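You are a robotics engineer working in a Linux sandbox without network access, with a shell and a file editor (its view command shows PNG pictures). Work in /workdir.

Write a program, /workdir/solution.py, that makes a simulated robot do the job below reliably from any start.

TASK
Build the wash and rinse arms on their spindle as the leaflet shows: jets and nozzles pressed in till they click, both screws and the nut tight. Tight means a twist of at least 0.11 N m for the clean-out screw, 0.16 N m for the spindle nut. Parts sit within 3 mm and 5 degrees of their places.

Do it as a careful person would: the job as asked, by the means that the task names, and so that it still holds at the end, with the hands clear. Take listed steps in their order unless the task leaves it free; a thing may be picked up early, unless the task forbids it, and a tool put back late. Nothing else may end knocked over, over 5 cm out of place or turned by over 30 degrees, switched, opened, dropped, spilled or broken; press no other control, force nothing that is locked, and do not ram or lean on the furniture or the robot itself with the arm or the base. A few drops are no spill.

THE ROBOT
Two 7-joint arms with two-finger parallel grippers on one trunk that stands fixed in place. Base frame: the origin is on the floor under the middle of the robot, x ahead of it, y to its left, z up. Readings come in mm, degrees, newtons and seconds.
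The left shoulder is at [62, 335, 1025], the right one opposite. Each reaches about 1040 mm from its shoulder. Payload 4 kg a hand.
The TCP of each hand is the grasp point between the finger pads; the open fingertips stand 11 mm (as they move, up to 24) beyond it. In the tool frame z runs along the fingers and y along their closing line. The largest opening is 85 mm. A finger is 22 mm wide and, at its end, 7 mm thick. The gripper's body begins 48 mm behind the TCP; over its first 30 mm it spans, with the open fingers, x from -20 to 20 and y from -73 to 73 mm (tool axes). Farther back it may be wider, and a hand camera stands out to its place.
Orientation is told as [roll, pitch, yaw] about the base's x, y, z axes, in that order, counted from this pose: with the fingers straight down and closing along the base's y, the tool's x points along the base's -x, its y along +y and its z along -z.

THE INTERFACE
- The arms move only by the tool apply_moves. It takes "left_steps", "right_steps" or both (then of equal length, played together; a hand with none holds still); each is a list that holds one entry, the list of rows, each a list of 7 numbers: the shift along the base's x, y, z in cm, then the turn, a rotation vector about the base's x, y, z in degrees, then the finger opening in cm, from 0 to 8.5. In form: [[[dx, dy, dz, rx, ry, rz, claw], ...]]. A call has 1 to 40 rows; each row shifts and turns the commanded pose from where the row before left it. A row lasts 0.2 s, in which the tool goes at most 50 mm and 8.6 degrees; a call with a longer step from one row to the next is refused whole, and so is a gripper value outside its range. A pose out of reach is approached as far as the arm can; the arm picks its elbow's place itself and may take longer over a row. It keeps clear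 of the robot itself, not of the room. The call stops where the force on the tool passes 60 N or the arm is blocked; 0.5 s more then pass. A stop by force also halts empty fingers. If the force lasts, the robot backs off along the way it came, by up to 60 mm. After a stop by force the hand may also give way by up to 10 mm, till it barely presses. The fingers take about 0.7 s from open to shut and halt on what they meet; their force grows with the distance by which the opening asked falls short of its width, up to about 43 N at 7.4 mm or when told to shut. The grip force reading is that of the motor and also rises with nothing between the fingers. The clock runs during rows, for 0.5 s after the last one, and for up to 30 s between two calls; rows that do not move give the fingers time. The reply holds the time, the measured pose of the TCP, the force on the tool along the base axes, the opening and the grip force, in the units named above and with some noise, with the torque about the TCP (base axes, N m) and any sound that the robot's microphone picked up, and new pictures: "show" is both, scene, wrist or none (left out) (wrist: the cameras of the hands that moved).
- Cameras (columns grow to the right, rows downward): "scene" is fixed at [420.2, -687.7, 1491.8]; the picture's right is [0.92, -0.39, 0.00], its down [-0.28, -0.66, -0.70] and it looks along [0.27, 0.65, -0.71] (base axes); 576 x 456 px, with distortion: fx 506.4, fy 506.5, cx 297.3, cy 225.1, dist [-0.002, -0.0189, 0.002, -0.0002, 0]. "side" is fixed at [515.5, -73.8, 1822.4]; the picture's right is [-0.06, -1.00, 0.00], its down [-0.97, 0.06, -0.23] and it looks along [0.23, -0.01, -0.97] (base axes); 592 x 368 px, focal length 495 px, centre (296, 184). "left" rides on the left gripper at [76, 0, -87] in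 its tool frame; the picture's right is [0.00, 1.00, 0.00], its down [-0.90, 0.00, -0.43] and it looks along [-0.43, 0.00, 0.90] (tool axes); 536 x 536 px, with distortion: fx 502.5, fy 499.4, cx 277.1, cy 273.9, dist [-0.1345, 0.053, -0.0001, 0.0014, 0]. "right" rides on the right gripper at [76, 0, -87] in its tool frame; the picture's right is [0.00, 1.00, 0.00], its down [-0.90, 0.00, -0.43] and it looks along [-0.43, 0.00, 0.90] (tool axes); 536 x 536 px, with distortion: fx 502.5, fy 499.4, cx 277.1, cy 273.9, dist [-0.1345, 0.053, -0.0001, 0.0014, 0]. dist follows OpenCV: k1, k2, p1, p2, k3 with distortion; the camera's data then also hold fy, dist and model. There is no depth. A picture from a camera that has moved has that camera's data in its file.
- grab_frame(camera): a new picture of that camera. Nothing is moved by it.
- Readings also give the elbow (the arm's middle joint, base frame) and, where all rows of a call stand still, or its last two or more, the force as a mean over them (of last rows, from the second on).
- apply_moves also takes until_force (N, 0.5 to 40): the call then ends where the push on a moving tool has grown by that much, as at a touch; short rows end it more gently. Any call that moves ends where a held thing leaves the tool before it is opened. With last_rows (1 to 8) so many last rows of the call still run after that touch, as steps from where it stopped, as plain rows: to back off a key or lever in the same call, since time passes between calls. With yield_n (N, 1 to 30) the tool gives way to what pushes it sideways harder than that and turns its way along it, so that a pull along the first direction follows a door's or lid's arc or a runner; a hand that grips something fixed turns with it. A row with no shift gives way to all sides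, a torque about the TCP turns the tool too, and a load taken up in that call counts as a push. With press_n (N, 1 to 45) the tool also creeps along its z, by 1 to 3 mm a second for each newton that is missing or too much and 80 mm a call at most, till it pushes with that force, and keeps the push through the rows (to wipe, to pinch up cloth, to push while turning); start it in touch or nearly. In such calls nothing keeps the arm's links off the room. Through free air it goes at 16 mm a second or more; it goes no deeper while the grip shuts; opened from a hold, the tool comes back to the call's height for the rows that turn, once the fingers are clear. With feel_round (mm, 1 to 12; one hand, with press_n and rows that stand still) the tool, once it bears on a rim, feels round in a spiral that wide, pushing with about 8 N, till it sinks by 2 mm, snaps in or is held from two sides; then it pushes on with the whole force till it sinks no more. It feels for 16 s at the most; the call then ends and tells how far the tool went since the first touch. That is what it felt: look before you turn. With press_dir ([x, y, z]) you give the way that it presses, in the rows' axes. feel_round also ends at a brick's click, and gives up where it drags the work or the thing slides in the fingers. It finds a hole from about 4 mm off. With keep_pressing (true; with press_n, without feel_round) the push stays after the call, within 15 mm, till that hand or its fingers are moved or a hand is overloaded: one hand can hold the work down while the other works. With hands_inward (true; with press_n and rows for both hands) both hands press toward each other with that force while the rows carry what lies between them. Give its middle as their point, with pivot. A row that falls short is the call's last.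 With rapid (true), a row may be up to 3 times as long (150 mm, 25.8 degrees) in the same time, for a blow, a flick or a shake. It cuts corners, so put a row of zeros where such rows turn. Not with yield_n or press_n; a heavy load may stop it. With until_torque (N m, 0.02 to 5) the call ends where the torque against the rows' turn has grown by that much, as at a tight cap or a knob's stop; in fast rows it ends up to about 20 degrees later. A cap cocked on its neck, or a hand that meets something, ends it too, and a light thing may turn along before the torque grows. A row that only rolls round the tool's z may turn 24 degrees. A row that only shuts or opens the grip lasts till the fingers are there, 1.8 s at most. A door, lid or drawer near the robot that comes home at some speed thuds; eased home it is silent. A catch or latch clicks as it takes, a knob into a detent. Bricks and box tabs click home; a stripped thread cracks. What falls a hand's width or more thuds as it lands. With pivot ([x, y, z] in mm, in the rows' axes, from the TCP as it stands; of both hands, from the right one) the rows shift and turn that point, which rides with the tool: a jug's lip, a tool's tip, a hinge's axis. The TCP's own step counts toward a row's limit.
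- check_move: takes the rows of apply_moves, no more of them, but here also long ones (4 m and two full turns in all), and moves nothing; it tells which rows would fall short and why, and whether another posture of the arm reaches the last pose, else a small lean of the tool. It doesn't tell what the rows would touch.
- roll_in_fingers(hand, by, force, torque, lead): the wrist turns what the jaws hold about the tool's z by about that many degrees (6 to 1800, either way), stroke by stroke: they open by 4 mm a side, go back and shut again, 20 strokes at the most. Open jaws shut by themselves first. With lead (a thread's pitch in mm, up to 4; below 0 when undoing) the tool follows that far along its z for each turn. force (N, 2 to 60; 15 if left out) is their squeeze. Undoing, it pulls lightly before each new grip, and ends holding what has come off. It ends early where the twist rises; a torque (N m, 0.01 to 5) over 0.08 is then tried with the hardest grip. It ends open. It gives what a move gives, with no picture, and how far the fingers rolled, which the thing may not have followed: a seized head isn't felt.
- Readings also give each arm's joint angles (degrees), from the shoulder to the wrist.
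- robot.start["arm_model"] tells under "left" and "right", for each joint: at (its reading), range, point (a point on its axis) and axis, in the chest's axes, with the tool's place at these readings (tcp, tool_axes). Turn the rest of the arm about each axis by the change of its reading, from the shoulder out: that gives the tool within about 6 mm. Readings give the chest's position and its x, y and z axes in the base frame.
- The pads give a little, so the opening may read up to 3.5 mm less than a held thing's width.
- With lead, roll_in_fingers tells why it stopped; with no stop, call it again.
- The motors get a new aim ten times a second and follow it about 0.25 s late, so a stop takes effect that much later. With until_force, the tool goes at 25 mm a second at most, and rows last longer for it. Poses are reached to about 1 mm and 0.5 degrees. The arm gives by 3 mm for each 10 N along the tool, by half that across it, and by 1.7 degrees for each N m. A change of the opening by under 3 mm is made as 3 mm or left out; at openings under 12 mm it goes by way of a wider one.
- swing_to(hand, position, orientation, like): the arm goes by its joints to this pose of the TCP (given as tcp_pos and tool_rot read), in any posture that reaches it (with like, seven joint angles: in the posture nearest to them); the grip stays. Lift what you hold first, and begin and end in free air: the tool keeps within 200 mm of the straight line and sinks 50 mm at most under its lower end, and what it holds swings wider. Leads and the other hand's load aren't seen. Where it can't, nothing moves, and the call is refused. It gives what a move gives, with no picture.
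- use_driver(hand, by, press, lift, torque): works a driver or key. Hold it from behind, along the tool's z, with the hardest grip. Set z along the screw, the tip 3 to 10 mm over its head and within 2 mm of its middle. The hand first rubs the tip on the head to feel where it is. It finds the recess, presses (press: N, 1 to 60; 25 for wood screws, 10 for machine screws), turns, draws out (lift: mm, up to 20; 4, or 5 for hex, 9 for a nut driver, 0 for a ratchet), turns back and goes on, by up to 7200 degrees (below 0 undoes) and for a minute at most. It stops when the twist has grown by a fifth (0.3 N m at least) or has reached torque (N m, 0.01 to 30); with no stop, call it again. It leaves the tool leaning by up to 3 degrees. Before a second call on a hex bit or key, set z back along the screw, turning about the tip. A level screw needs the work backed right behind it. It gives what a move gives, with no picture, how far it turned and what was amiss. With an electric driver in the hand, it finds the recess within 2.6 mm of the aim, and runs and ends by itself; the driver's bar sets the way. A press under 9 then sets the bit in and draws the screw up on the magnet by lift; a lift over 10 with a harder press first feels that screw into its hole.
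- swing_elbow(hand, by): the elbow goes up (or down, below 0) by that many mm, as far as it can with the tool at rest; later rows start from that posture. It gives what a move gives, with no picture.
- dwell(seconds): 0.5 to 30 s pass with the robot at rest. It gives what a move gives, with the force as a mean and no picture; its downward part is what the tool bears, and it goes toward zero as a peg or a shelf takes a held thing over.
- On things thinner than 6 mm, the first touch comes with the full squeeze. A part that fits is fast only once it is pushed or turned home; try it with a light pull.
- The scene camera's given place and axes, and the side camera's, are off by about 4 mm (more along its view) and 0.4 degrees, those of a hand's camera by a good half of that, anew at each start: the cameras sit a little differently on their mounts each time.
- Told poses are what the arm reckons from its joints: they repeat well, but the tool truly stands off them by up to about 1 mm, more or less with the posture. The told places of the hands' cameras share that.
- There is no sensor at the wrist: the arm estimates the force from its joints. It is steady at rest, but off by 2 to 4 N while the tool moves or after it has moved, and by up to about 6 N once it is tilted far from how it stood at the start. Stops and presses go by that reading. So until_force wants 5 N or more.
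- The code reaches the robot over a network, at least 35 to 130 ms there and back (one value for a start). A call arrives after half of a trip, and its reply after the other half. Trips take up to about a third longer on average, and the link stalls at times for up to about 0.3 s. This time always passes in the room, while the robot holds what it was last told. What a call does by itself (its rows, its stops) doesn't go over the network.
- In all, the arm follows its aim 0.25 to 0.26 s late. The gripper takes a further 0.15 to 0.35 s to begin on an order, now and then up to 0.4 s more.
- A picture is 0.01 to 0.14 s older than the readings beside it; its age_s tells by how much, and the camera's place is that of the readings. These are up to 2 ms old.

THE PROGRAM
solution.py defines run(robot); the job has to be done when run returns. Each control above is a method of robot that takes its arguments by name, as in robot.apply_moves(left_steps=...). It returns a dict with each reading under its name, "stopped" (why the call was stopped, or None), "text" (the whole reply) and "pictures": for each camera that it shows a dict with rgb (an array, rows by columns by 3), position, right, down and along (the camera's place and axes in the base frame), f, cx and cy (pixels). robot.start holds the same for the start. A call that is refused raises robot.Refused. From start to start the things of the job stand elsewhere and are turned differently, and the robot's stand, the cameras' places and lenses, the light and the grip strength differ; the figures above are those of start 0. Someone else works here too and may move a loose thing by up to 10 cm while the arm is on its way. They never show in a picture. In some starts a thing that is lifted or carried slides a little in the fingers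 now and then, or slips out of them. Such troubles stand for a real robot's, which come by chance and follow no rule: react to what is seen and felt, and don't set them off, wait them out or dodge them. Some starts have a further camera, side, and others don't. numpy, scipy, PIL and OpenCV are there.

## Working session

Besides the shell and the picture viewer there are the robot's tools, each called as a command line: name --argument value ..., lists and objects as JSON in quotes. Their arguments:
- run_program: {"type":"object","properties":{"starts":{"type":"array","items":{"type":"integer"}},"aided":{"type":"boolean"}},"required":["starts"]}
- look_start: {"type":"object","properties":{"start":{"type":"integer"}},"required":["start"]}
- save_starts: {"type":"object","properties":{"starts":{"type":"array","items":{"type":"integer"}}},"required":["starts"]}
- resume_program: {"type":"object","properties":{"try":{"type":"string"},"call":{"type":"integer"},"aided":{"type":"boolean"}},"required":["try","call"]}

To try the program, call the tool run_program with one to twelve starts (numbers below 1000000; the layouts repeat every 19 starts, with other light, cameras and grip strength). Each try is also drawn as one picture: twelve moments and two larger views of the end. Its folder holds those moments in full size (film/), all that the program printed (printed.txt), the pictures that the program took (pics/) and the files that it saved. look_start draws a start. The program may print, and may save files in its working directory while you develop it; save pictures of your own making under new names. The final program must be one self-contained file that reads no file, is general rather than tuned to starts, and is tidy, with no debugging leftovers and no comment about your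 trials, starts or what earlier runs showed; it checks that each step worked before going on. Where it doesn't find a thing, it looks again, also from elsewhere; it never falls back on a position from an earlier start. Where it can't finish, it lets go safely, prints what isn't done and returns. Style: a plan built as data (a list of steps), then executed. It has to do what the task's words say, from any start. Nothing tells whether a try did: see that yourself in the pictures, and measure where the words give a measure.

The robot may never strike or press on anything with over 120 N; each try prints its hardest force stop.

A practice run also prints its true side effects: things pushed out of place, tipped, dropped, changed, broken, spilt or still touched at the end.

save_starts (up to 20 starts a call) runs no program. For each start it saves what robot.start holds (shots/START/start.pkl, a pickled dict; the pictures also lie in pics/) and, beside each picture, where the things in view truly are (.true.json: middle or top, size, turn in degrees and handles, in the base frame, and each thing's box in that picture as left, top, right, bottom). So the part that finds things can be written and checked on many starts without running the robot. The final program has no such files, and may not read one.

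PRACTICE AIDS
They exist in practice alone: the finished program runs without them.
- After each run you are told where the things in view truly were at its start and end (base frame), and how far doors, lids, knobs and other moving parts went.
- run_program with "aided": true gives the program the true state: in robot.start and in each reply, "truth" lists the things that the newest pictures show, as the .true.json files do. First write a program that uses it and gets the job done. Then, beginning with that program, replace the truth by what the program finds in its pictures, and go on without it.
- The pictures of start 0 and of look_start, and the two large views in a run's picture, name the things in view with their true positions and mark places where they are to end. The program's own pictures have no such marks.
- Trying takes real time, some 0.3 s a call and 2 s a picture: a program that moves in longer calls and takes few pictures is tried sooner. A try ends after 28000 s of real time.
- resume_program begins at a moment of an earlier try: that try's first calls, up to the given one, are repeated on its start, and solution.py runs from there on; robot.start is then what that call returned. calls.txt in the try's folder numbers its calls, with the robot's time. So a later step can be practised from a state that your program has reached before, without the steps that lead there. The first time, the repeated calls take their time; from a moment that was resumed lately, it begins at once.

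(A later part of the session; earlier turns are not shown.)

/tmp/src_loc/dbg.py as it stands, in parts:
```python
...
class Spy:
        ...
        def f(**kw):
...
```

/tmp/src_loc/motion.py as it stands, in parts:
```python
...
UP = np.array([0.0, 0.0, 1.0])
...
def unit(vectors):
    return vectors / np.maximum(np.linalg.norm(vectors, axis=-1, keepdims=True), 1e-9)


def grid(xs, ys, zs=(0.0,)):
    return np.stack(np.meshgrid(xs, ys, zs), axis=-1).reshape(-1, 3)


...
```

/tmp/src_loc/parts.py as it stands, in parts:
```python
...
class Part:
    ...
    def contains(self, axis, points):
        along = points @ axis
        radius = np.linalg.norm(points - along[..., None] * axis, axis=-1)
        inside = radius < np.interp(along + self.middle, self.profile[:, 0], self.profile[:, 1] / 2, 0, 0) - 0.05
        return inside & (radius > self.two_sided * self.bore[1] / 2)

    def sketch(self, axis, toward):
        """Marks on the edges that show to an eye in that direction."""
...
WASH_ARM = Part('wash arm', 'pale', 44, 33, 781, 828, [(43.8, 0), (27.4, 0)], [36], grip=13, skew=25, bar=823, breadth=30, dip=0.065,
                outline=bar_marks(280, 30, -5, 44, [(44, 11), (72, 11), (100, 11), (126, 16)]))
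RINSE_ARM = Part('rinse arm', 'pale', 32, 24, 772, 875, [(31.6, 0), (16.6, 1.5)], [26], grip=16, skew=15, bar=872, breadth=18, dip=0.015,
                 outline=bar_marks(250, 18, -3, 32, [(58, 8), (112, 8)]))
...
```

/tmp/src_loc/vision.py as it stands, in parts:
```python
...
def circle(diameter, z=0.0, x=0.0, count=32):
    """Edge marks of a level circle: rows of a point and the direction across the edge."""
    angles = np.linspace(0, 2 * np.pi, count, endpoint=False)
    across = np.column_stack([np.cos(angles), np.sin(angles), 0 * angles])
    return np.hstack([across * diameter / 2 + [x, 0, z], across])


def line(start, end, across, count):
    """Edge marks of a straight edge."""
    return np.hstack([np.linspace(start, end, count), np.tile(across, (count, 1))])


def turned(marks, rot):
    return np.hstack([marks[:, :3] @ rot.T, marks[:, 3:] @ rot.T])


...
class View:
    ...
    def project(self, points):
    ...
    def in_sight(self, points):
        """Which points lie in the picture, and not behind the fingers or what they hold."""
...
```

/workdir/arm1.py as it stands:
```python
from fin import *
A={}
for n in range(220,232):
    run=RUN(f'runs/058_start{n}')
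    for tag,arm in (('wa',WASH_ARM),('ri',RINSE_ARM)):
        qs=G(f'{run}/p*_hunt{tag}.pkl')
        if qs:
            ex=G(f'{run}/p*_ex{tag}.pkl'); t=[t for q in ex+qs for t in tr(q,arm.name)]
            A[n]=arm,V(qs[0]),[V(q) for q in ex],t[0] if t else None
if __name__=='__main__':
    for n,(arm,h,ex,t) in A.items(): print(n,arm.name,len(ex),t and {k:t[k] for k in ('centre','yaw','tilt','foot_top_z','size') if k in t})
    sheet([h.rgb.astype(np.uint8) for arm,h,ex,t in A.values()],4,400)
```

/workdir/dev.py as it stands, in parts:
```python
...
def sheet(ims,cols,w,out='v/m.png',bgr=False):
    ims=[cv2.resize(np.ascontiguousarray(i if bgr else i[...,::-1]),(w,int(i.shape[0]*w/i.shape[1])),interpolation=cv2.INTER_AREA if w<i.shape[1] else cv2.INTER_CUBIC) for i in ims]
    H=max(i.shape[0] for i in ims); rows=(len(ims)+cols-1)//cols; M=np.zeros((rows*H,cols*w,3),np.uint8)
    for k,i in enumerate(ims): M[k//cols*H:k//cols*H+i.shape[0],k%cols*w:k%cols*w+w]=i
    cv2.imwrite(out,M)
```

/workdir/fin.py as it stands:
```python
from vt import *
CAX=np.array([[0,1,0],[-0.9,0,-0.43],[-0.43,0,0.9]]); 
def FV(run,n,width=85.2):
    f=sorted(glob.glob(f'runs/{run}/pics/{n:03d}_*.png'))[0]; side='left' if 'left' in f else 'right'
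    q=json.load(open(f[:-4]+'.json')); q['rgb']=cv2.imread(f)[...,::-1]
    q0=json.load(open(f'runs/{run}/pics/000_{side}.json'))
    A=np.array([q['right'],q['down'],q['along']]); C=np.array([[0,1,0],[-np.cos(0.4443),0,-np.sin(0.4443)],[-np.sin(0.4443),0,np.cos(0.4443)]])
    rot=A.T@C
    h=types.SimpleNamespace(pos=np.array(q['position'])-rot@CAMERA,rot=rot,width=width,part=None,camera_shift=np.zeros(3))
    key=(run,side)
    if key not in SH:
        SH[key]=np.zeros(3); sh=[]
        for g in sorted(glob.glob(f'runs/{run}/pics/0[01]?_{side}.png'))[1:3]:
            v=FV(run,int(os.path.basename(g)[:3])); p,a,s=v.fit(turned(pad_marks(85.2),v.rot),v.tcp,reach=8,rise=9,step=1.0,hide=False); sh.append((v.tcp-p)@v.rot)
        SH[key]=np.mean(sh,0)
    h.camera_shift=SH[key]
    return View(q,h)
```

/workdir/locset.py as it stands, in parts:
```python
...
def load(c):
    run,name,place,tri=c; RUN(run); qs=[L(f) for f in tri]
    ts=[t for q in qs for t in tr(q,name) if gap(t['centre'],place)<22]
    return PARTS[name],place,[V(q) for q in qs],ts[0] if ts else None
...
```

View /workdir/v/m.png

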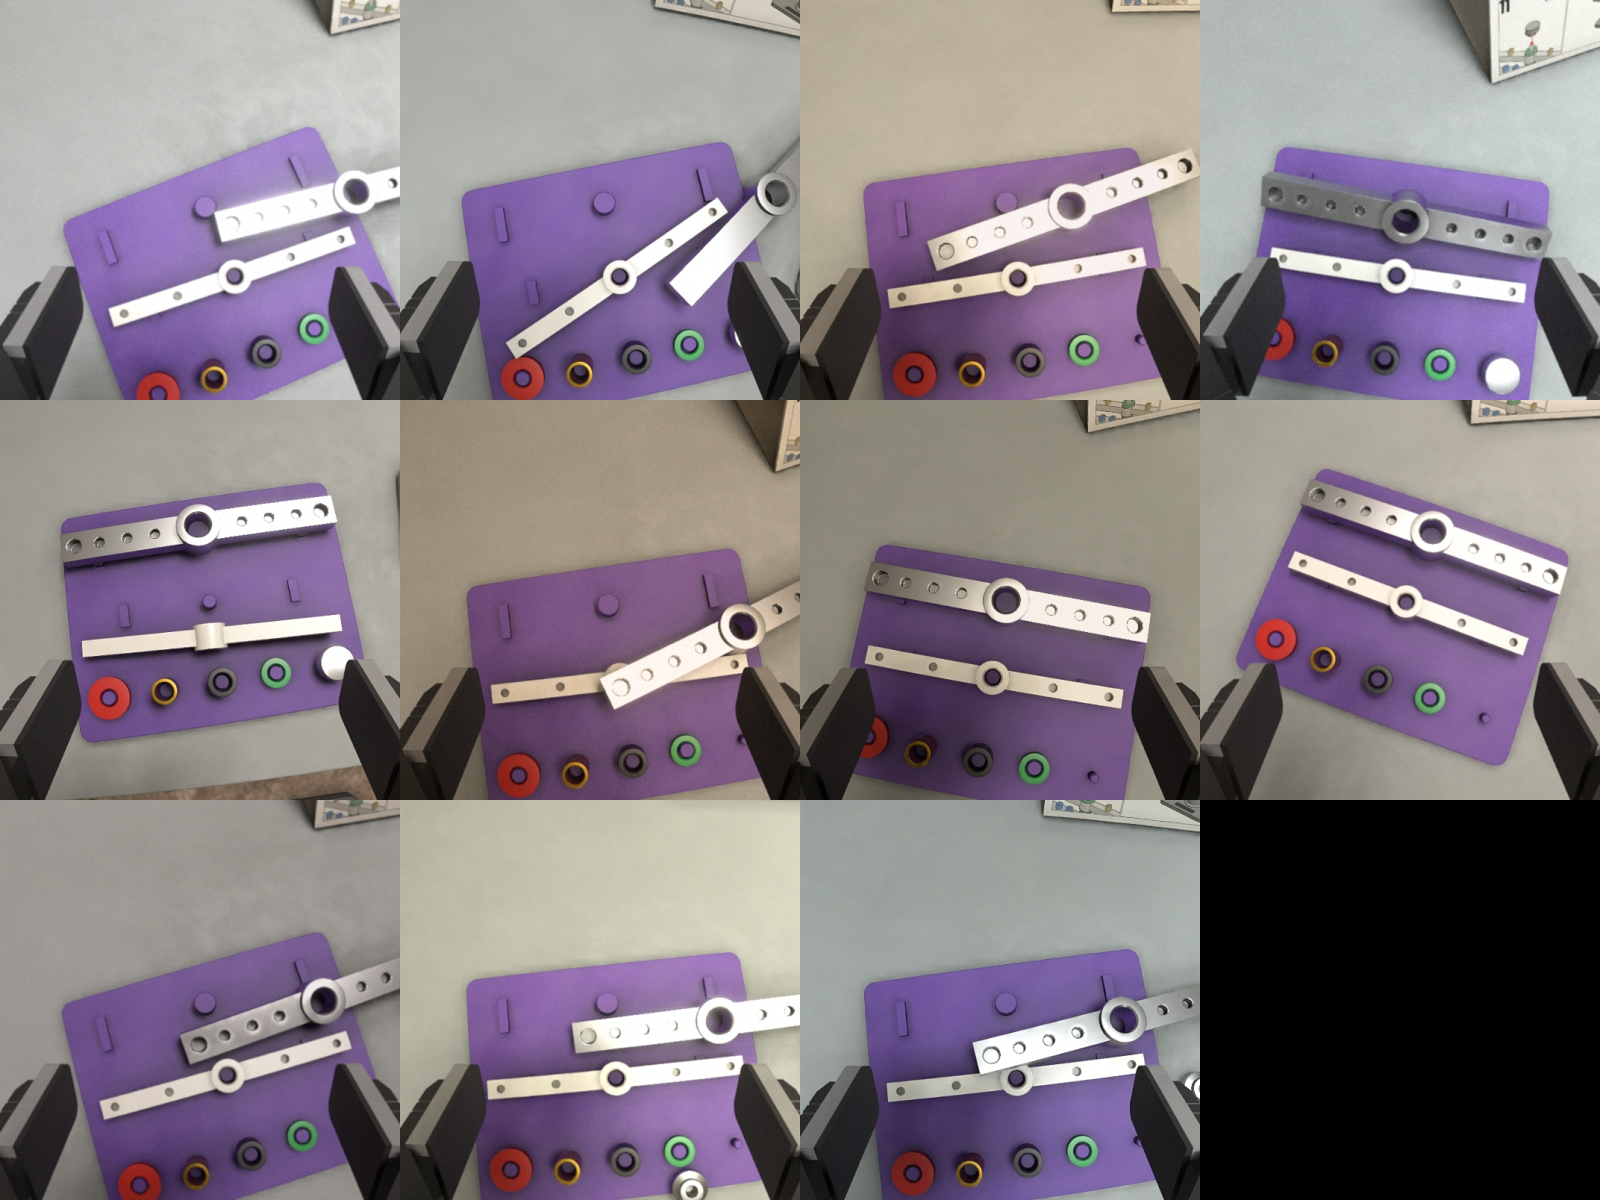

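```bash
cd /workdir && cat > arm2.py <<'E'
from arm1 import *
import time
WASH_ARM.box=np.array([280,30,20.]); RINSE_ARM.box=np.array([250,18,14.])
for a in (WASH_ARM,RINSE_ARM): a.bore=(0,27.4 if a is WASH_ARM else 16.6); a.two_sided=True
def bar_sketch(arm, frame, toward):
    half, top = arm.box / 2, UP * arm.middle
    centre = top - UP * (arm.seated - arm.bar + half[2])
    lines = np.vstack([line(centre + corner, centre + corner - 2 * half * way, way, count) for way, count in zip(np.eye(3), (32, 4, 3))
                       for corner in grid([-1, 1], [-1, 1], [-1, 1]) * half if corner @ way > 0])
    marks = turned(lines, frame)
    marks[:, 3:] = unit(np.cross(marks[:, 3:], toward))
    up = frame[:, 2] * np.sign(frame[:, 2] @ toward + 1e-6)
    marks = np.vstack([marks, arm.sketch(-up, toward)])
    if frame[:, 2] @ toward > 0.3:
        marks = np.vstack([marks, turned(arm.holes + [*top, 0, 0, 0], frame)])
    rays = marks[:, None, :3] + np.outer([0.5, 1.5, 3, 5, 8, 12, 17], toward)
    hidden = arm.contains(up, rays) | ((np.abs(rays @ frame - centre) < half - 0.05).all(axis=-1) & (np.linalg.norm((rays @ frame)[..., :2], axis=-1) > arm.diameter / 2))
    return marks[~hidden.any(axis=1)]
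WASH_ARM.holes=np.vstack([circle(d,-5,e*r,8) for e in (-1,1) for r,d in [(44, 11), (72, 11), (100, 11), (126, 16)]])
RINSE_ARM.holes=np.vstack([circle(d,-3,e*r,8) for e in (-1,1) for r,d in [(58, 8), (112, 8)]])
def frame_of(angles): return Rotation.from_euler('xyz', angles, degrees=True).as_matrix()
def locate_arm(views, arm, place, angle, verbose=False):
    def best(angles, places, width):
        total, seen = 0, []
        for view in views:
            marks = bar_sketch(arm, frame_of(angles), unit(view.eye - place))
            seen.append(view.edges(marks[view.in_sight(places.mean(axis=0) + marks[:, :3])], places, width))
        edges = np.hstack(seen)
        scores = (edges - 0.2).sum(axis=1)
        return scores.max(), places[scores.argmax()], angles, np.quantile(edges[scores.argmax()], 0.25)
    def refine(pose, step):
        for turn in np.diag([3.0, 1.2, 0.5]) * step:
            places = pose[1] + grid(*[step * np.arange(-2, 3)] * 3)
            pose = max((best(pose[2] + turn * k, places, 0.8 * step) for k in (-2, -1, 0, 1, 2)), key=lambda item: item[0])
        return pose
    shifts = grid(*[np.arange(-12, 13, 2.0)] * 2, np.arange(-12, 17, 4.0))
    poses = [max((best(np.array([roll, pitch, angle]), place + shifts, 1.6) for pitch in (-8, -4, 0, 4, 8)), key=lambda item: item[0]) for roll in range(0, 360, 30)]
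    for count, step in ((12, 1.2), (6, 0.8), (4, 0.5), (2, 0.3)):
        poses = sorted((refine(pose, step) for pose in sorted(poses, key=lambda item: -item[0])[:count]), key=lambda item: -item[0])
    if verbose: print('   ',[(round(float(p[0]),1),p[2].round().tolist()) for p in poses])
    return poses[0]
vs=[FV('052_start406',k) for k in (98,101,105)]
A[406]=WASH_ARM,vs[0],vs,dict(centre=[735,247,770],yaw=-98,tilt=90)
def show(v,arm,m,angles):
    im=v.rgb.astype(np.uint8).copy(); im=cv2.resize(im,None,fx=2,fy=2)
    u,r=v.project(m+bar_sketch(arm,frame_of(angles),unit(v.eye-m))[:,:3])
    for a,b in zip(u,r): cv2.circle(im,(int(2*a+.5),int(2*b+.5)),2,(0,255,0),-1)
    cu,cr=v.project(m); return cv2.getRectSubPix(im,(800,400),(2*float(cu),2*float(cr)))
if __name__=='__main__':
  ims=[]; R={}
  for n,(arm,h,ex,t) in A.items():
    t0=time.time(); s,m,ang,q=locate_arm(ex,arm,np.array([*t['centre'][:2],765.])+[4,-5,0],t['yaw']+1.,True); R[n]=m,ang
    print(n,'err',(m-t['centre']).round(1),ang.round(1),'true',t['yaw'],t['tilt'],'score',round(s,1),'q',round(q,2),round(time.time()-t0,1),flush=True)
    ims.append(show(ex[1],arm,m,ang))
  sheet(ims,3,533); pickle.dump(R,open('v/arms.pkl','wb'))
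E
OMP_NUM_THREADS=1 python arm2.py
```

```text
    [(136.9, [1.0, 0.0, -81.0]), (119.2, [180.0, 0.0, -81.0])]
220 err [-0.3 -1.  -3.1] [  0.9   0.4 -81.1] true -81.0 0 score 136.9 q 0.31 6.3
    [(102.7, [184.0, 6.0, -53.0]), (87.5, [4.0, 5.0, -53.0])]
221 err [ 0.6  1.  -0.5] [184.5   6.3 -52.8] true -53.0 174 score 102.7 q 0.21 6.2
    [(137.4, [0.0, 0.0, -76.0]), (115.8, [181.0, -0.0, -76.0])]
222 err [ 0.5 -0.5 -2.2] [  0.3   0.4 -76.4] true -77.0 0 score 137.4 q 0.27 6.6
    [(88.4, [24.0, 3.0, -108.0]), (65.9, [206.0, 2.0, -108.0])]
223 err [-0.4  1.  -5.9] [  23.7    2.8 -108. ] true -108.0 31 score 88.4 q 0.15 6.8
    [(120.1, [93.0, -2.0, -90.0]), (101.7, [265.0, -3.0, -91.0])]
224 err [ 0.8 -1.   1.8] [ 92.7  -1.8 -90.2] true -91.0 90 score 120.1 q 0.21 6.5
    [(134.7, [-6.0, 6.0, -69.0]), (116.5, [174.0, 5.0, -69.0])]
225 err [ 0.3 -0.2 -2.6] [ -6.3   6.1 -69. ] true -69.0 8 score 134.7 q 0.28 6.8
    [(150.3, [-0.0, 0.0, -109.0]), (114.1, [180.0, 0.0, -109.0])]
226 err [ 0.1  1.  -2.2] [  -0.3    0.2 -109. ] true -109.0 0 score 150.3 q 0.27 6.9
    [(184.1, [1.0, 0.0, -117.0]), (139.8, [180.0, 0.0, -117.0])]
227 err [ 0.   0.2 -1.9] [   0.9    0.  -117.2] true -117.0 0 score 184.1 q 0.44 6.6
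    [(161.9, [10.0, 0.0, -78.0]), (149.7, [13.0, 1.0, -78.0])]
229 err [ 1.2  1.3 -3.7] [ 10.5   0.1 -77.8] true -78.0 10 score 161.9 q 0.36 6.4
    [(132.5, [9.0, -3.0, -92.0]), (123.4, [13.0, -3.0, -92.0])]
230 err [-0.5 -0.8 -2.9] [  8.7  -2.7 -91.6] true -92.0 10 score 132.5 q 0.25 6.7
    [(144.4, [-6.0, 5.0, -83.0]), (119.3, [175.0, 5.0, -83.0])]
231 err [-0.1  1.  -2.4] [ -6.3   5.2 -83.2] true -83.0 8 score 144.4 q 0.28 6.9
    [(108.6, [271.0, 4.0, -98.0]), (103.2, [92.0, 5.0, -97.0])]
406 err [-0.5 -0.2 -3.3] [270.6   4.5 -97.6] true -98 90 score 108.6 q 0.24 7.8
```

View /workdir/v/m.png

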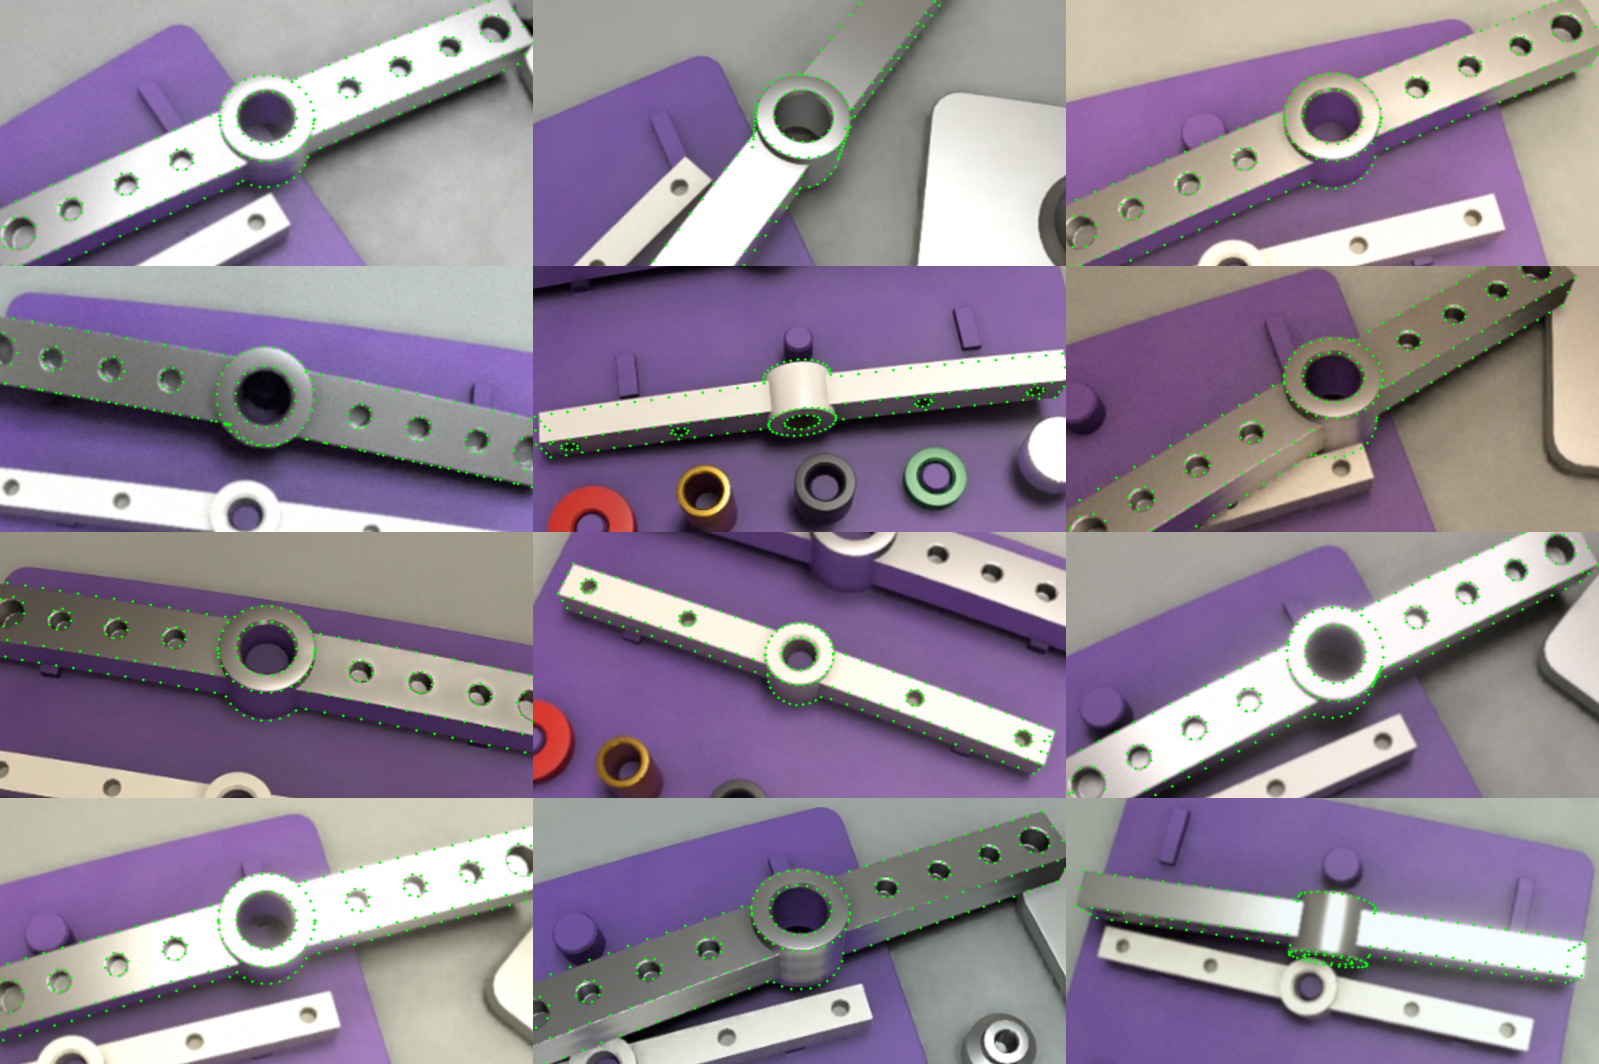

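```bash
cd /workdir && cat > arm3.py <<'E'
from arm2 import *
R=pickle.load(open('v/arms.pkl','rb'))
for arm,ns,holes in ((WASH_ARM,(220,221,222,225,226,230,231,406),[(44, 11), (72, 11), (100, 11), (126, 16)]),(RINSE_ARM,(224,227),[(58, 8), (112, 8)])):
  for off in ((5,6,7,8,9) if arm is WASH_ARM else (3,4,5,6)):
    row=[]
    for t in ((16,17,18,19,20,22) if arm is WASH_ARM else (12,13,14,15,16)):
        arm.bar=arm.seated-off; arm.box[2]=t; arm.holes=np.vstack([circle(d,-off,e*r,8) for e in (-1,1) for r,d in holes])
        tot=0; dz=[]
        for n in ns:
            m,ang=R[n]; pl=m+grid(np.arange(-1.5,1.6,0.5),np.arange(-1.5,1.6,0.5),np.arange(-2,5,0.5))
            e=np.hstack([v.edges((lambda k:k[v.in_sight(m+k[:,:3])])(bar_sketch(arm,frame_of(ang),unit(v.eye-m))),pl,0.4) for v in A[n][2]]).mean(1)
            tot+=e.max(); dz.append(pl[e.argmax()][2]-A[n][3]['centre'][2])
        row.append('%d:%.3f(%.1f)'%(t,tot/len(ns),np.mean(dz)))
    print(arm.name,off,*row,flush=True)
E
OMP_NUM_THREADS=1 python arm3.py; ls v/loc_*
```

```text
wash arm 5 16:0.397(-2.1) 17:0.403(-2.3) 18:0.414(-2.3) 19:0.425(-2.0) 20:0.431(-2.4) 22:0.424(-2.5)
wash arm 6 16:0.409(-1.5) 17:0.415(-1.9) 18:0.426(-1.3) 19:0.437(-1.6) 20:0.442(-1.5) 22:0.429(-1.5)
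wash arm 7 16:0.418(-1.3) 17:0.425(-1.1) 18:0.437(-0.8) 19:0.445(-1.0) 20:0.446(-1.1) 22:0.427(-1.1)
wash arm 8 16:0.423(-0.7) 17:0.432(-0.3) 18:0.440(-0.5) 19:0.444(-0.6) 20:0.442(-0.5) 22:0.422(-0.4)
wash arm 9 16:0.424(-0.1) 17:0.431(-0.1) 18:0.435(0.2) 19:0.436(0.2) 20:0.429(0.2) 22:0.414(0.1)
rinse arm 3 12:0.489(-0.0) 13:0.491(-0.0) 14:0.497(-0.0) 15:0.515(0.2) 16:0.529(0.2)
rinse arm 4 12:0.492(-0.3) 13:0.496(-0.5) 14:0.505(-0.3) 15:0.525(-0.0) 16:0.533(-0.3)
rinse arm 5 12:0.476(-0.3) 13:0.480(-0.3) 14:0.494(-0.3) 15:0.513(-0.0) 16:0.516(-0.3)
rinse arm 6 12:0.440(1.7) 13:0.459(1.2) 14:0.467(-0.0) 15:0.473(-0.0) 16:0.472(0.2)
v/loc_new0.pkl
v/loc_old.pkl
```

```bash
cd /workdir && sleep 240; ls v/loc_*; cat > loccmp.py <<'E'
import pickle,numpy as np,glob
old=pickle.load(open('v/loc_old.pkl','rb')); new={r[0]:r[1:] for f in glob.glob('v/loc_new?.pkl') for r in pickle.load(open(f,'rb'))}
rows=[]
for i,o in enumerate(old):
    if i not in new: continue
    n=new[i]; t=o[6]
    tilt=lambda a: np.degrees(np.arccos(-a[2]))
    rows.append((t is not None,o[1][-6:],round(float(o[5]),2),round(float(n[5]),2),i,o[0][5:],round(np.linalg.norm(o[3]-n[3]),1),round(np.degrees(np.arccos(np.clip(o[4]@n[4],-1,1)))),t and (t['tilt'],round(tilt(o[4])),round(tilt(n[4])),round(np.linalg.norm((n[3]-t['centre'])[:2]),1))))
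for r in sorted(rows):
    if r[0] or r[2]>0.28 or r[3]>0.09: print(*r)
print(len(rows))
E
python loccmp.py
```

```text
v/loc_new0.pkl
v/loc_old.pkl
False  screw 0.29 0.04 26 028_start211 10.1 33 None
False le nut 0.49 0.37 116 030_start301 0.3 2 None
False nozzle 0.42 0.34 160 049_start1 0.1 2 None
False nozzle 0.44 0.34 90 029_start216 0.2 2 None
False nozzle 0.46 0.32 74 029_start215 0.1 5 None
False nozzle 0.47 0.37 66 029_start214 0.1 1 None
False nozzle 0.55 0.46 92 029_start217 0.2 0 None
False sh jet 0.44 0.37 110 029_start219 0.2 2 None
False sh jet 0.44 0.37 112 029_start219 0.2 0 None
False sh jet 0.45 0.36 88 029_start216 0.4 3 None
False sh jet 0.45 0.37 72 029_start215 0.1 1 None
False sh jet 0.45 0.38 114 029_start219 0.2 0 None
False sh jet 0.46 0.34 96 029_start217 0.1 0 None
False sh jet 0.46 0.34 98 029_start217 0.1 0 None
False sh jet 0.46 0.35 94 029_start217 0.2 0 None
False sh jet 0.46 0.39 64 029_start214 0.1 1 None
True  screw 0.42 0.22 4 028_start210 0.0 1 (90, 90, 90, np.float64(3.5))
True  screw 0.45 0.25 32 028_start212 0.4 1 (90, 96, 97, np.float64(4.2))
True  screw 0.46 0.25 136 042_start307 0.7 12 (90, 99, 88, np.float64(3.8))
True  screw 0.51 0.37 56 028_start213 0.3 1 (0, 6, 6, np.float64(2.8))
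True  screw 0.54 0.38 138 042_start307 0.8 4 (0, 3, 7, np.float64(0.7))
True g bush 0.49 0.38 142 045_start300 0.5 1 (0, 5, 5, np.float64(2.3))
True g bush 0.51 0.38 146 048_start336 0.3 3 (0, 5, 4, np.float64(0.7))
True nozzle 0.5 0.4 140 042_start309 0.2 1 (90, 98, 96, np.float64(1.0))
True sh jet 0.4 0.34 148 048_start336 0.1 1 (90, 91, 90, np.float64(4.0))
True sh jet 0.42 0.36 156 048_start340 0.5 2 (90, 90, 90, np.float64(2.1))
True sh jet 0.42 0.37 6 028_start210 0.4 1 (90, 91, 92, np.float64(3.1))
True sh jet 0.44 0.37 150 048_start337 0.2 1 (90, 90, 90, np.float64(4.3))
True sh jet 0.45 0.38 128 042_start306 0.3 3 (90, 92, 90, np.float64(3.6))
True sh jet 0.46 0.39 8 028_start210 0.1 1 (0, 2, 2, np.float64(0.8))
True sh jet 0.48 0.37 58 028_start213 0.2 0 (180, 180, 180, np.float64(2.6))
True sh jet 0.48 0.37 60 028_start213 0.2 0 (180, 180, 180, np.float64(2.4))
True sh jet 0.48 0.38 62 028_start213 0.2 0 (180, 180, 180, np.float64(2.6))
True sh jet 0.49 0.42 154 048_start337 0.2 0 (0, 0, 0, np.float64(2.0))
True sh jet 0.5 0.43 152 048_start337 0.4 0 (0, 2, 2, np.float64(2.3))
True sh jet 0.51 0.45 144 045_start313 0.1 1 (0, 2, 3, np.float64(0.3))
True washer 0.5 0.45 158 048_start342 0.2 2 (0, 5, 3, np.float64(0.5))
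81
```

```bash
cd /workdir && wc -l src/*.py && cat src/vision.py
```

```text
    58 src/dbg.py
    21 src/e1.py
    14 src/e10.py
    14 src/e11.py
    41 src/e12.py
    24 src/e13.py
    14 src/e14.py
    41 src/e2.py
    25 src/e3.py
    14 src/e4.py
    23 src/e5.py
    29 src/e6.py
    16 src/e7.py
    22 src/e8.py
    10 src/e9.py
   772 src/job.py
   258 src/motion.py
   108 src/motion_v0.py
   155 src/parts.py
   129 src/stray0.py
    35 src/t11.py
    21 src/t12.py
   218 src/vision.py
  2062 total
# ---------------------------------------------------------------- seeing

# Hue and its spread, least and most saturation, darkest and lightest value (the table's is 1).
TINTS = {'red': (0, 22, 0.4, 1, 0.1, 9), 'brass': (38, 25, 0.22, 1, 0.1, 9), 'green': (135, 40, 0.15, 1, 0.1, 9),
         'blue': (214, 20, 0.18, 1, 0.1, 9), 'black': (0, 180, 0, 0.24, 0, 0.75), 'pale': (0, 180, 0, 0.2, 0.55, 9),
         'purple': (270, 28, 0.18, 1, 0.1, 9)}


def circle(diameter, z=0.0, x=0.0, count=32):
    """Edge marks of a level circle: rows of a point and the direction across the edge."""
    angles = np.linspace(0, 2 * np.pi, count, endpoint=False)
    across = np.column_stack([np.cos(angles), np.sin(angles), 0 * angles])
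    return np.hstack([across * diameter / 2 + [x, 0, z], across])


def line(start, end, across, count):
    """Edge marks of a straight edge."""
    return np.hstack([np.linspace(start, end, count), np.tile(across, (count, 1))])


def turned(marks, rot):
    return np.hstack([marks[:, :3] @ rot.T, marks[:, 3:] @ rot.T])


def spin(angle):
    return Rotation.from_euler('z', angle, degrees=True).as_matrix()


class View:
    """A picture of a hand's camera, with the hand's pose at that moment."""

    def __init__(self, picture, hand):
        self.rgb = picture['rgb'].astype(np.float32)
        self.tcp, self.rot, self.width = hand.pos, hand.rot, hand.width
        self.load = (hand.held_top(), hand.part.diameter / 2) if hand.part else None
        self.eye = np.array(picture['position'], float) + hand.rot @ hand.camera_shift
        self.axes = np.array([picture['right'], picture['down'], picture['along']], float)
        self.lens = np.array([[picture['f'], 0, picture['cx']], [0, picture.get('fy', picture['f']), picture['cy']], [0, 0, 1]])
        self.dist = np.array(picture.get('dist', [0] * 5), float)
        self.tones, self.blurred = np.log(self.rgb + 25), {}

    def project(self, points):
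        local = (points - self.eye).astype(np.float32) @ self.axes.T.astype(np.float32)
        depth = np.maximum(local[..., 2], 1)
        x, y = np.clip(local[..., 0] / depth, -1, 1), np.clip(local[..., 1] / depth, -1, 1)
        k1, k2, p1, p2, k3 = (float(k) for k in self.dist)
        square = x * x + y * y
        gain = 1 + square * (k1 + square * (k2 + square * k3))
        column = x * gain + 2 * p1 * x * y + p2 * (square + 2 * x * x)
        row = y * gain + 2 * p2 * x * y + p1 * (square + 2 * y * y)
        (fx, _, cx), (_, fy, cy) = self.lens[:2].tolist()
        return column * fx + cx, row * fy + cy

    def on_level(self, pixels, z):
        """Where the rays through these pixels meet the height z."""
        flat = cv2.undistortPoints(np.array(pixels, float).reshape(-1, 1, 2), self.lens, self.dist)[:, 0]
        rays = np.column_stack([flat, np.ones(len(flat))]) @ self.axes
        return self.eye + rays * ((z - self.eye[2]) / rays[:, 2:])

    def sample(self, image, points):
        return cv2.remap(image, *self.project(points), cv2.INTER_LINEAR, borderMode=cv2.BORDER_REPLICATE)

    def in_sight(self, points):
        """Which points lie in the picture, and not behind the fingers or what they hold."""
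        column, row = self.project(points)
        seen = (column > 3) & (row > 3) & (column < self.rgb.shape[1] - 4) & (row < self.rgb.shape[0] - 4)
        eye, local = (self.eye - self.tcp) @ self.rot, (points - self.tcp) @ self.rot
        for x in (12.0, 6.0, 0.0, -6.0, -12.0):
            part = (x - eye[0]) / np.minimum(local[..., 0] - eye[0], -1e-3)
            crossing = eye + part[..., None] * (local - eye)
            behind = finger_end(self.width) + 1 - crossing[..., 2]
            aside = np.abs(crossing[..., 1]) - self.width / 2
            seen &= ~((part < 1.02) & (behind > 0) & (aside > -1.0) & (aside < 9 + behind))
        if self.load:
            top, radius = self.load
            crossing = self.eye + (points - self.eye) * (top[2] - self.eye[2]) / (points[..., 2:] - self.eye[2])
            seen &= (points[..., 2] > top[2] - 8) | (np.linalg.norm(crossing - top, axis=-1) > radius + 1)
        return seen

    def edges(self, marks, places, width):
        """How well each mark, set at each of the places, lies on an edge: 0 to 1."""
        pixel = np.linalg.norm(places.mean(axis=0) - self.eye) / self.lens[0, 0]
        width = max(width, 0.8 * pixel)
        blur = round(max(0.6, 0.5 * width / pixel), 1)
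        if blur not in self.blurred:
            self.blurred[blur] = cv2.GaussianBlur(self.tones, (0, 0), blur)
        tones, scores = self.blurred[blur], []
        for batch in np.array_split(places, len(places) // 4000 + 1):
            points = batch[:, None] + marks[:, :3]
            step = self.sample(tones, points + width * marks[:, 3:]) - self.sample(tones, points - width * marks[:, 3:])
            contrast = np.sqrt((step ** 2).sum(axis=2))
            scores.append(contrast / (contrast + 0.4))
        return np.concatenate(scores)

    def fit(self, marks, place, angle=0.0, reach=4.0, swing=0.0, rise=0.0, step=0.7, hide=True):
        """Shift and turn the marks till they lie on the picture's edges. Gives the place, the angle and a score."""
        place = np.array(place, float)
        if hide:
            marks = marks[self.in_sight(place + marks[:, :3] @ spin(angle).T)]
        if len(marks) < 12:
            return place, angle, 0.0
        degrees = np.degrees(1 / np.linalg.norm(marks[:, :2], axis=1).max())
        spans = np.array([reach, reach, rise, swing / degrees])
        while True:
            x, y, z, turns = (step * np.arange(-count, count + 1) for count in np.ceil(spans / step))
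            places = place + grid(x, y, z)
            angles = angle + turns * degrees
            scores = np.array([self.edges(turned(marks, spin(a)), places, step).mean(axis=1) for a in angles])
            best = np.unravel_index(scores.argmax(), scores.shape)
            place, angle = places[best[1]], angles[best[0]]
            if step < 0.1:
                return place, float(angle), float(scores.max())
            spans, step = np.minimum(spans, 1.2 * step), step * 0.4

    def tinted(self, tint, points):
        """Which of these points show the named colour."""
        hsv = cv2.cvtColor(self.rgb / 255, cv2.COLOR_RGB2HSV)
        greys = self.rgb[(hsv[..., 1] < 0.2) & (hsv[..., 2] > np.median(hsv[..., 2]) * 0.8)]
        white = np.median(greys, axis=0) if len(greys) > 500 else np.full(3, 190, np.float32)
        hue, saturation, value = cv2.split(cv2.cvtColor(self.rgb / white, cv2.COLOR_RGB2HSV))
        middle, spread, least, most, darkest, lightest = TINTS[tint]
        match = (np.abs(wrap(hue - middle)) <= spread) & (saturation >= least) & (saturation * value <= most * (value + 0.1))
        match = (match & (value >= darkest) & (value <= lightest)).astype(np.float32)
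        flat = points.reshape(-1, points.shape[-2], 3)
        samples = [self.sample(match, batch) for batch in np.array_split(flat, len(flat) // 20000 + 1)]
        return np.concatenate(samples).reshape(points.shape[:-1]) > 0.5

    def search(self, part, z, on_mat):
        """All the upright parts of this kind whose tops are at height z, as (place, angle, score), best first."""
        offsets = np.arange(-230, 231, 1.5)
        places = self.on_level([self.lens[:2, 2]], z)[0] + grid(offsets, offsets)
        places = places[self.in_sight(places)]
        if len(places):
            places = places[self.tinted(part.tint, places[:, None] + part.face).mean(axis=1) >= part.share]
        if len(places) and on_mat:
            border = circle(part.diameter + 18, MAT - z, count=16)[:, :3]
            places = places[self.tinted('purple', places[:, None] + border).mean(axis=1) >= 0.3]
        if not len(places):
            return []
        scores, found = self.edges(part.rims, places, 1.2).mean(axis=1), []
        for _ in range(12):
            place = places[scores.argmax()]
            if scores.max() < 0.15:
                break
            scores[np.linalg.norm(places - place, axis=1) < 24] = 0
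            if part.outline is None:
                found.append(self.fit(part.rims, place, reach=1.5))
            elif len(found) < 4:
                place, angle, _ = self.fit(part.marks, place, reach=1.5, swing=90, step=1.5)
                found.append(self.fit(part.marks, place, angle, reach=1.5, swing=1))
        return sorted((item for item in found if item[2] >= part.clear), key=lambda item: -item[2])

    def blobs(self, part, known):
        """Places low over the table where something of this part's colour and size shows, apart from the known ones."""
        offsets, z = np.arange(-260, 261, 1.5), TABLE + 6 + part.diameter / 2
        places = (self.on_level([self.lens[:2, 2]], z)[0] + grid(offsets, offsets)).reshape(len(offsets), -1, 3)
        shown = self.tinted(part.tint, places)
        for point, radius in known:
            shown &= np.linalg.norm(places - self.eye - (point - self.eye) * (z - self.eye[2]) / (point[2] - self.eye[2]), axis=-1) > radius
        size = part.diameter / 1.5
        shown = cv2.morphologyEx(shown * 1.0, cv2.MORPH_CLOSE, cv2.getStructuringElement(cv2.MORPH_ELLIPSE, (7, 7)))   # over glints
        strength = cv2.GaussianBlur(shown, (0, 0), 0.3 * size) - cv2.GaussianBlur(shown, (0, 0), size)
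        peaks = (strength == cv2.dilate(strength, np.ones((int(1.5 * size),) * 2))) & (strength > part.blob) & self.in_sight(places)
        return [place for place in places[peaks] if self.fit(circle(part.diameter), place, reach=part.diameter / 5, step=1.0)[2] > 0.2]

    def foreground(self):
        """How surely each pixel shows something other than the ground round it or a shadow on that: 0 to 1."""
        ground = cv2.medianBlur(self.rgb.astype(np.uint8), 91).astype(np.float32) + 1
        shade = np.clip(self.rgb.sum(axis=2, keepdims=True) / ground.sum(axis=2, keepdims=True), 0.55, 1.1)
        change = cv2.GaussianBlur(self.tones - np.log(ground * shade + 25), (0, 0), 0.7)
        return np.clip(np.linalg.norm(change, axis=2) / 0.2 - 0.6, 0, 1)


def locate(views, part, place):
    """Fit a round part, lying any way, to several pictures. Gives the middle of its head, its axis and how well its fainter edges show."""
    masks = [view.foreground() for view in views]
    size = part.diameter / 16

    def best(axis, places, *steps):
        """The best of these places for this axis, searched again round the best one at each finer step."""
        shapes = [(part.sketch(axis, unit(view.eye - place)), part.shadow(axis, unit(view.eye - place))) for view in views]
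        for step in steps:
            places = places if places.ndim == 2 else places + grid(*[step * size * np.arange(-2, 3)] * 3)
            edges = np.hstack([view.edges(marks, places, 0.8 * step * size) for view, (marks, _) in zip(views, shapes)])
            cover = sum((view.sample(mask, places[:, None] + fill) - 0.6).sum(axis=1) for view, mask, (_, fill) in zip(views, masks, shapes))
            scores = len(views) * edges.mean(axis=1) + cover * part.contrast / 60
            places = places[scores.argmax()]
        return scores.max(), places, axis, np.quantile(edges[scores.argmax()], 0.25)

    def refine(middle, axis, step):
        side = unit(np.cross(axis, [0.1, 0.01, 1]))
        return max((best(unit(axis + 0.2 * step * (a * side + b * np.cross(axis, side))), middle, step)
                    for a in (-1, 0, 1) for b in (-1, 0, 1)), key=lambda item: item[0])

    axes = [lean(turn, tilt)[:, 2] for tilt in np.arange(0, 91 if part.two_sided else 181, 15)
            for turn in np.linspace(0, 360, int(24 * np.sin(np.radians(tilt))) + 1, endpoint=False)]
    shifts = grid(*[np.arange(-5, 6) * size] * 2, np.arange(0, 19, 3.0))
    poses = [best(axis, at_height(place, TABLE + part.depth(axis)) + shifts, 1.0, 0.4) for axis in axes]
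    for count, step in ((16, 0.45), (8, 0.3), (3, 0.2)):
        leaders = []
        for _, middle, axis, _ in sorted(poses, key=lambda item: -item[0]):
            if all(axis @ other < 0.93 for _, other in leaders):
                leaders.append((middle, axis))
        poses = [refine(middle, axis, step) for middle, axis in leaders[:count]]
    return max(poses, key=lambda item: item[0])[1:]


def pad_marks(width):
    """The outlines of both finger pads, in the tool's axes."""
    end, marks = finger_end(width), []
    for side in (-1, 1):
        face, back = side * width / 2, side * (width / 2 + 1.4)
        marks += [line([-7, face, end], [7, face, end], [0, 1, 0], 14),
                  line([-10.7, face, end - 4], [-10.7, face, end - 16], [0, 1, 0], 10),
                  line([11, back, end - 4], [11, back, end - 30], [0, 1, 0], 14),
                  line([9.6, face, end - 1.4], [9.6, back, end - 1.4], [0.7, 0, 0.7], 6)]
    return np.vstack(marks)
```

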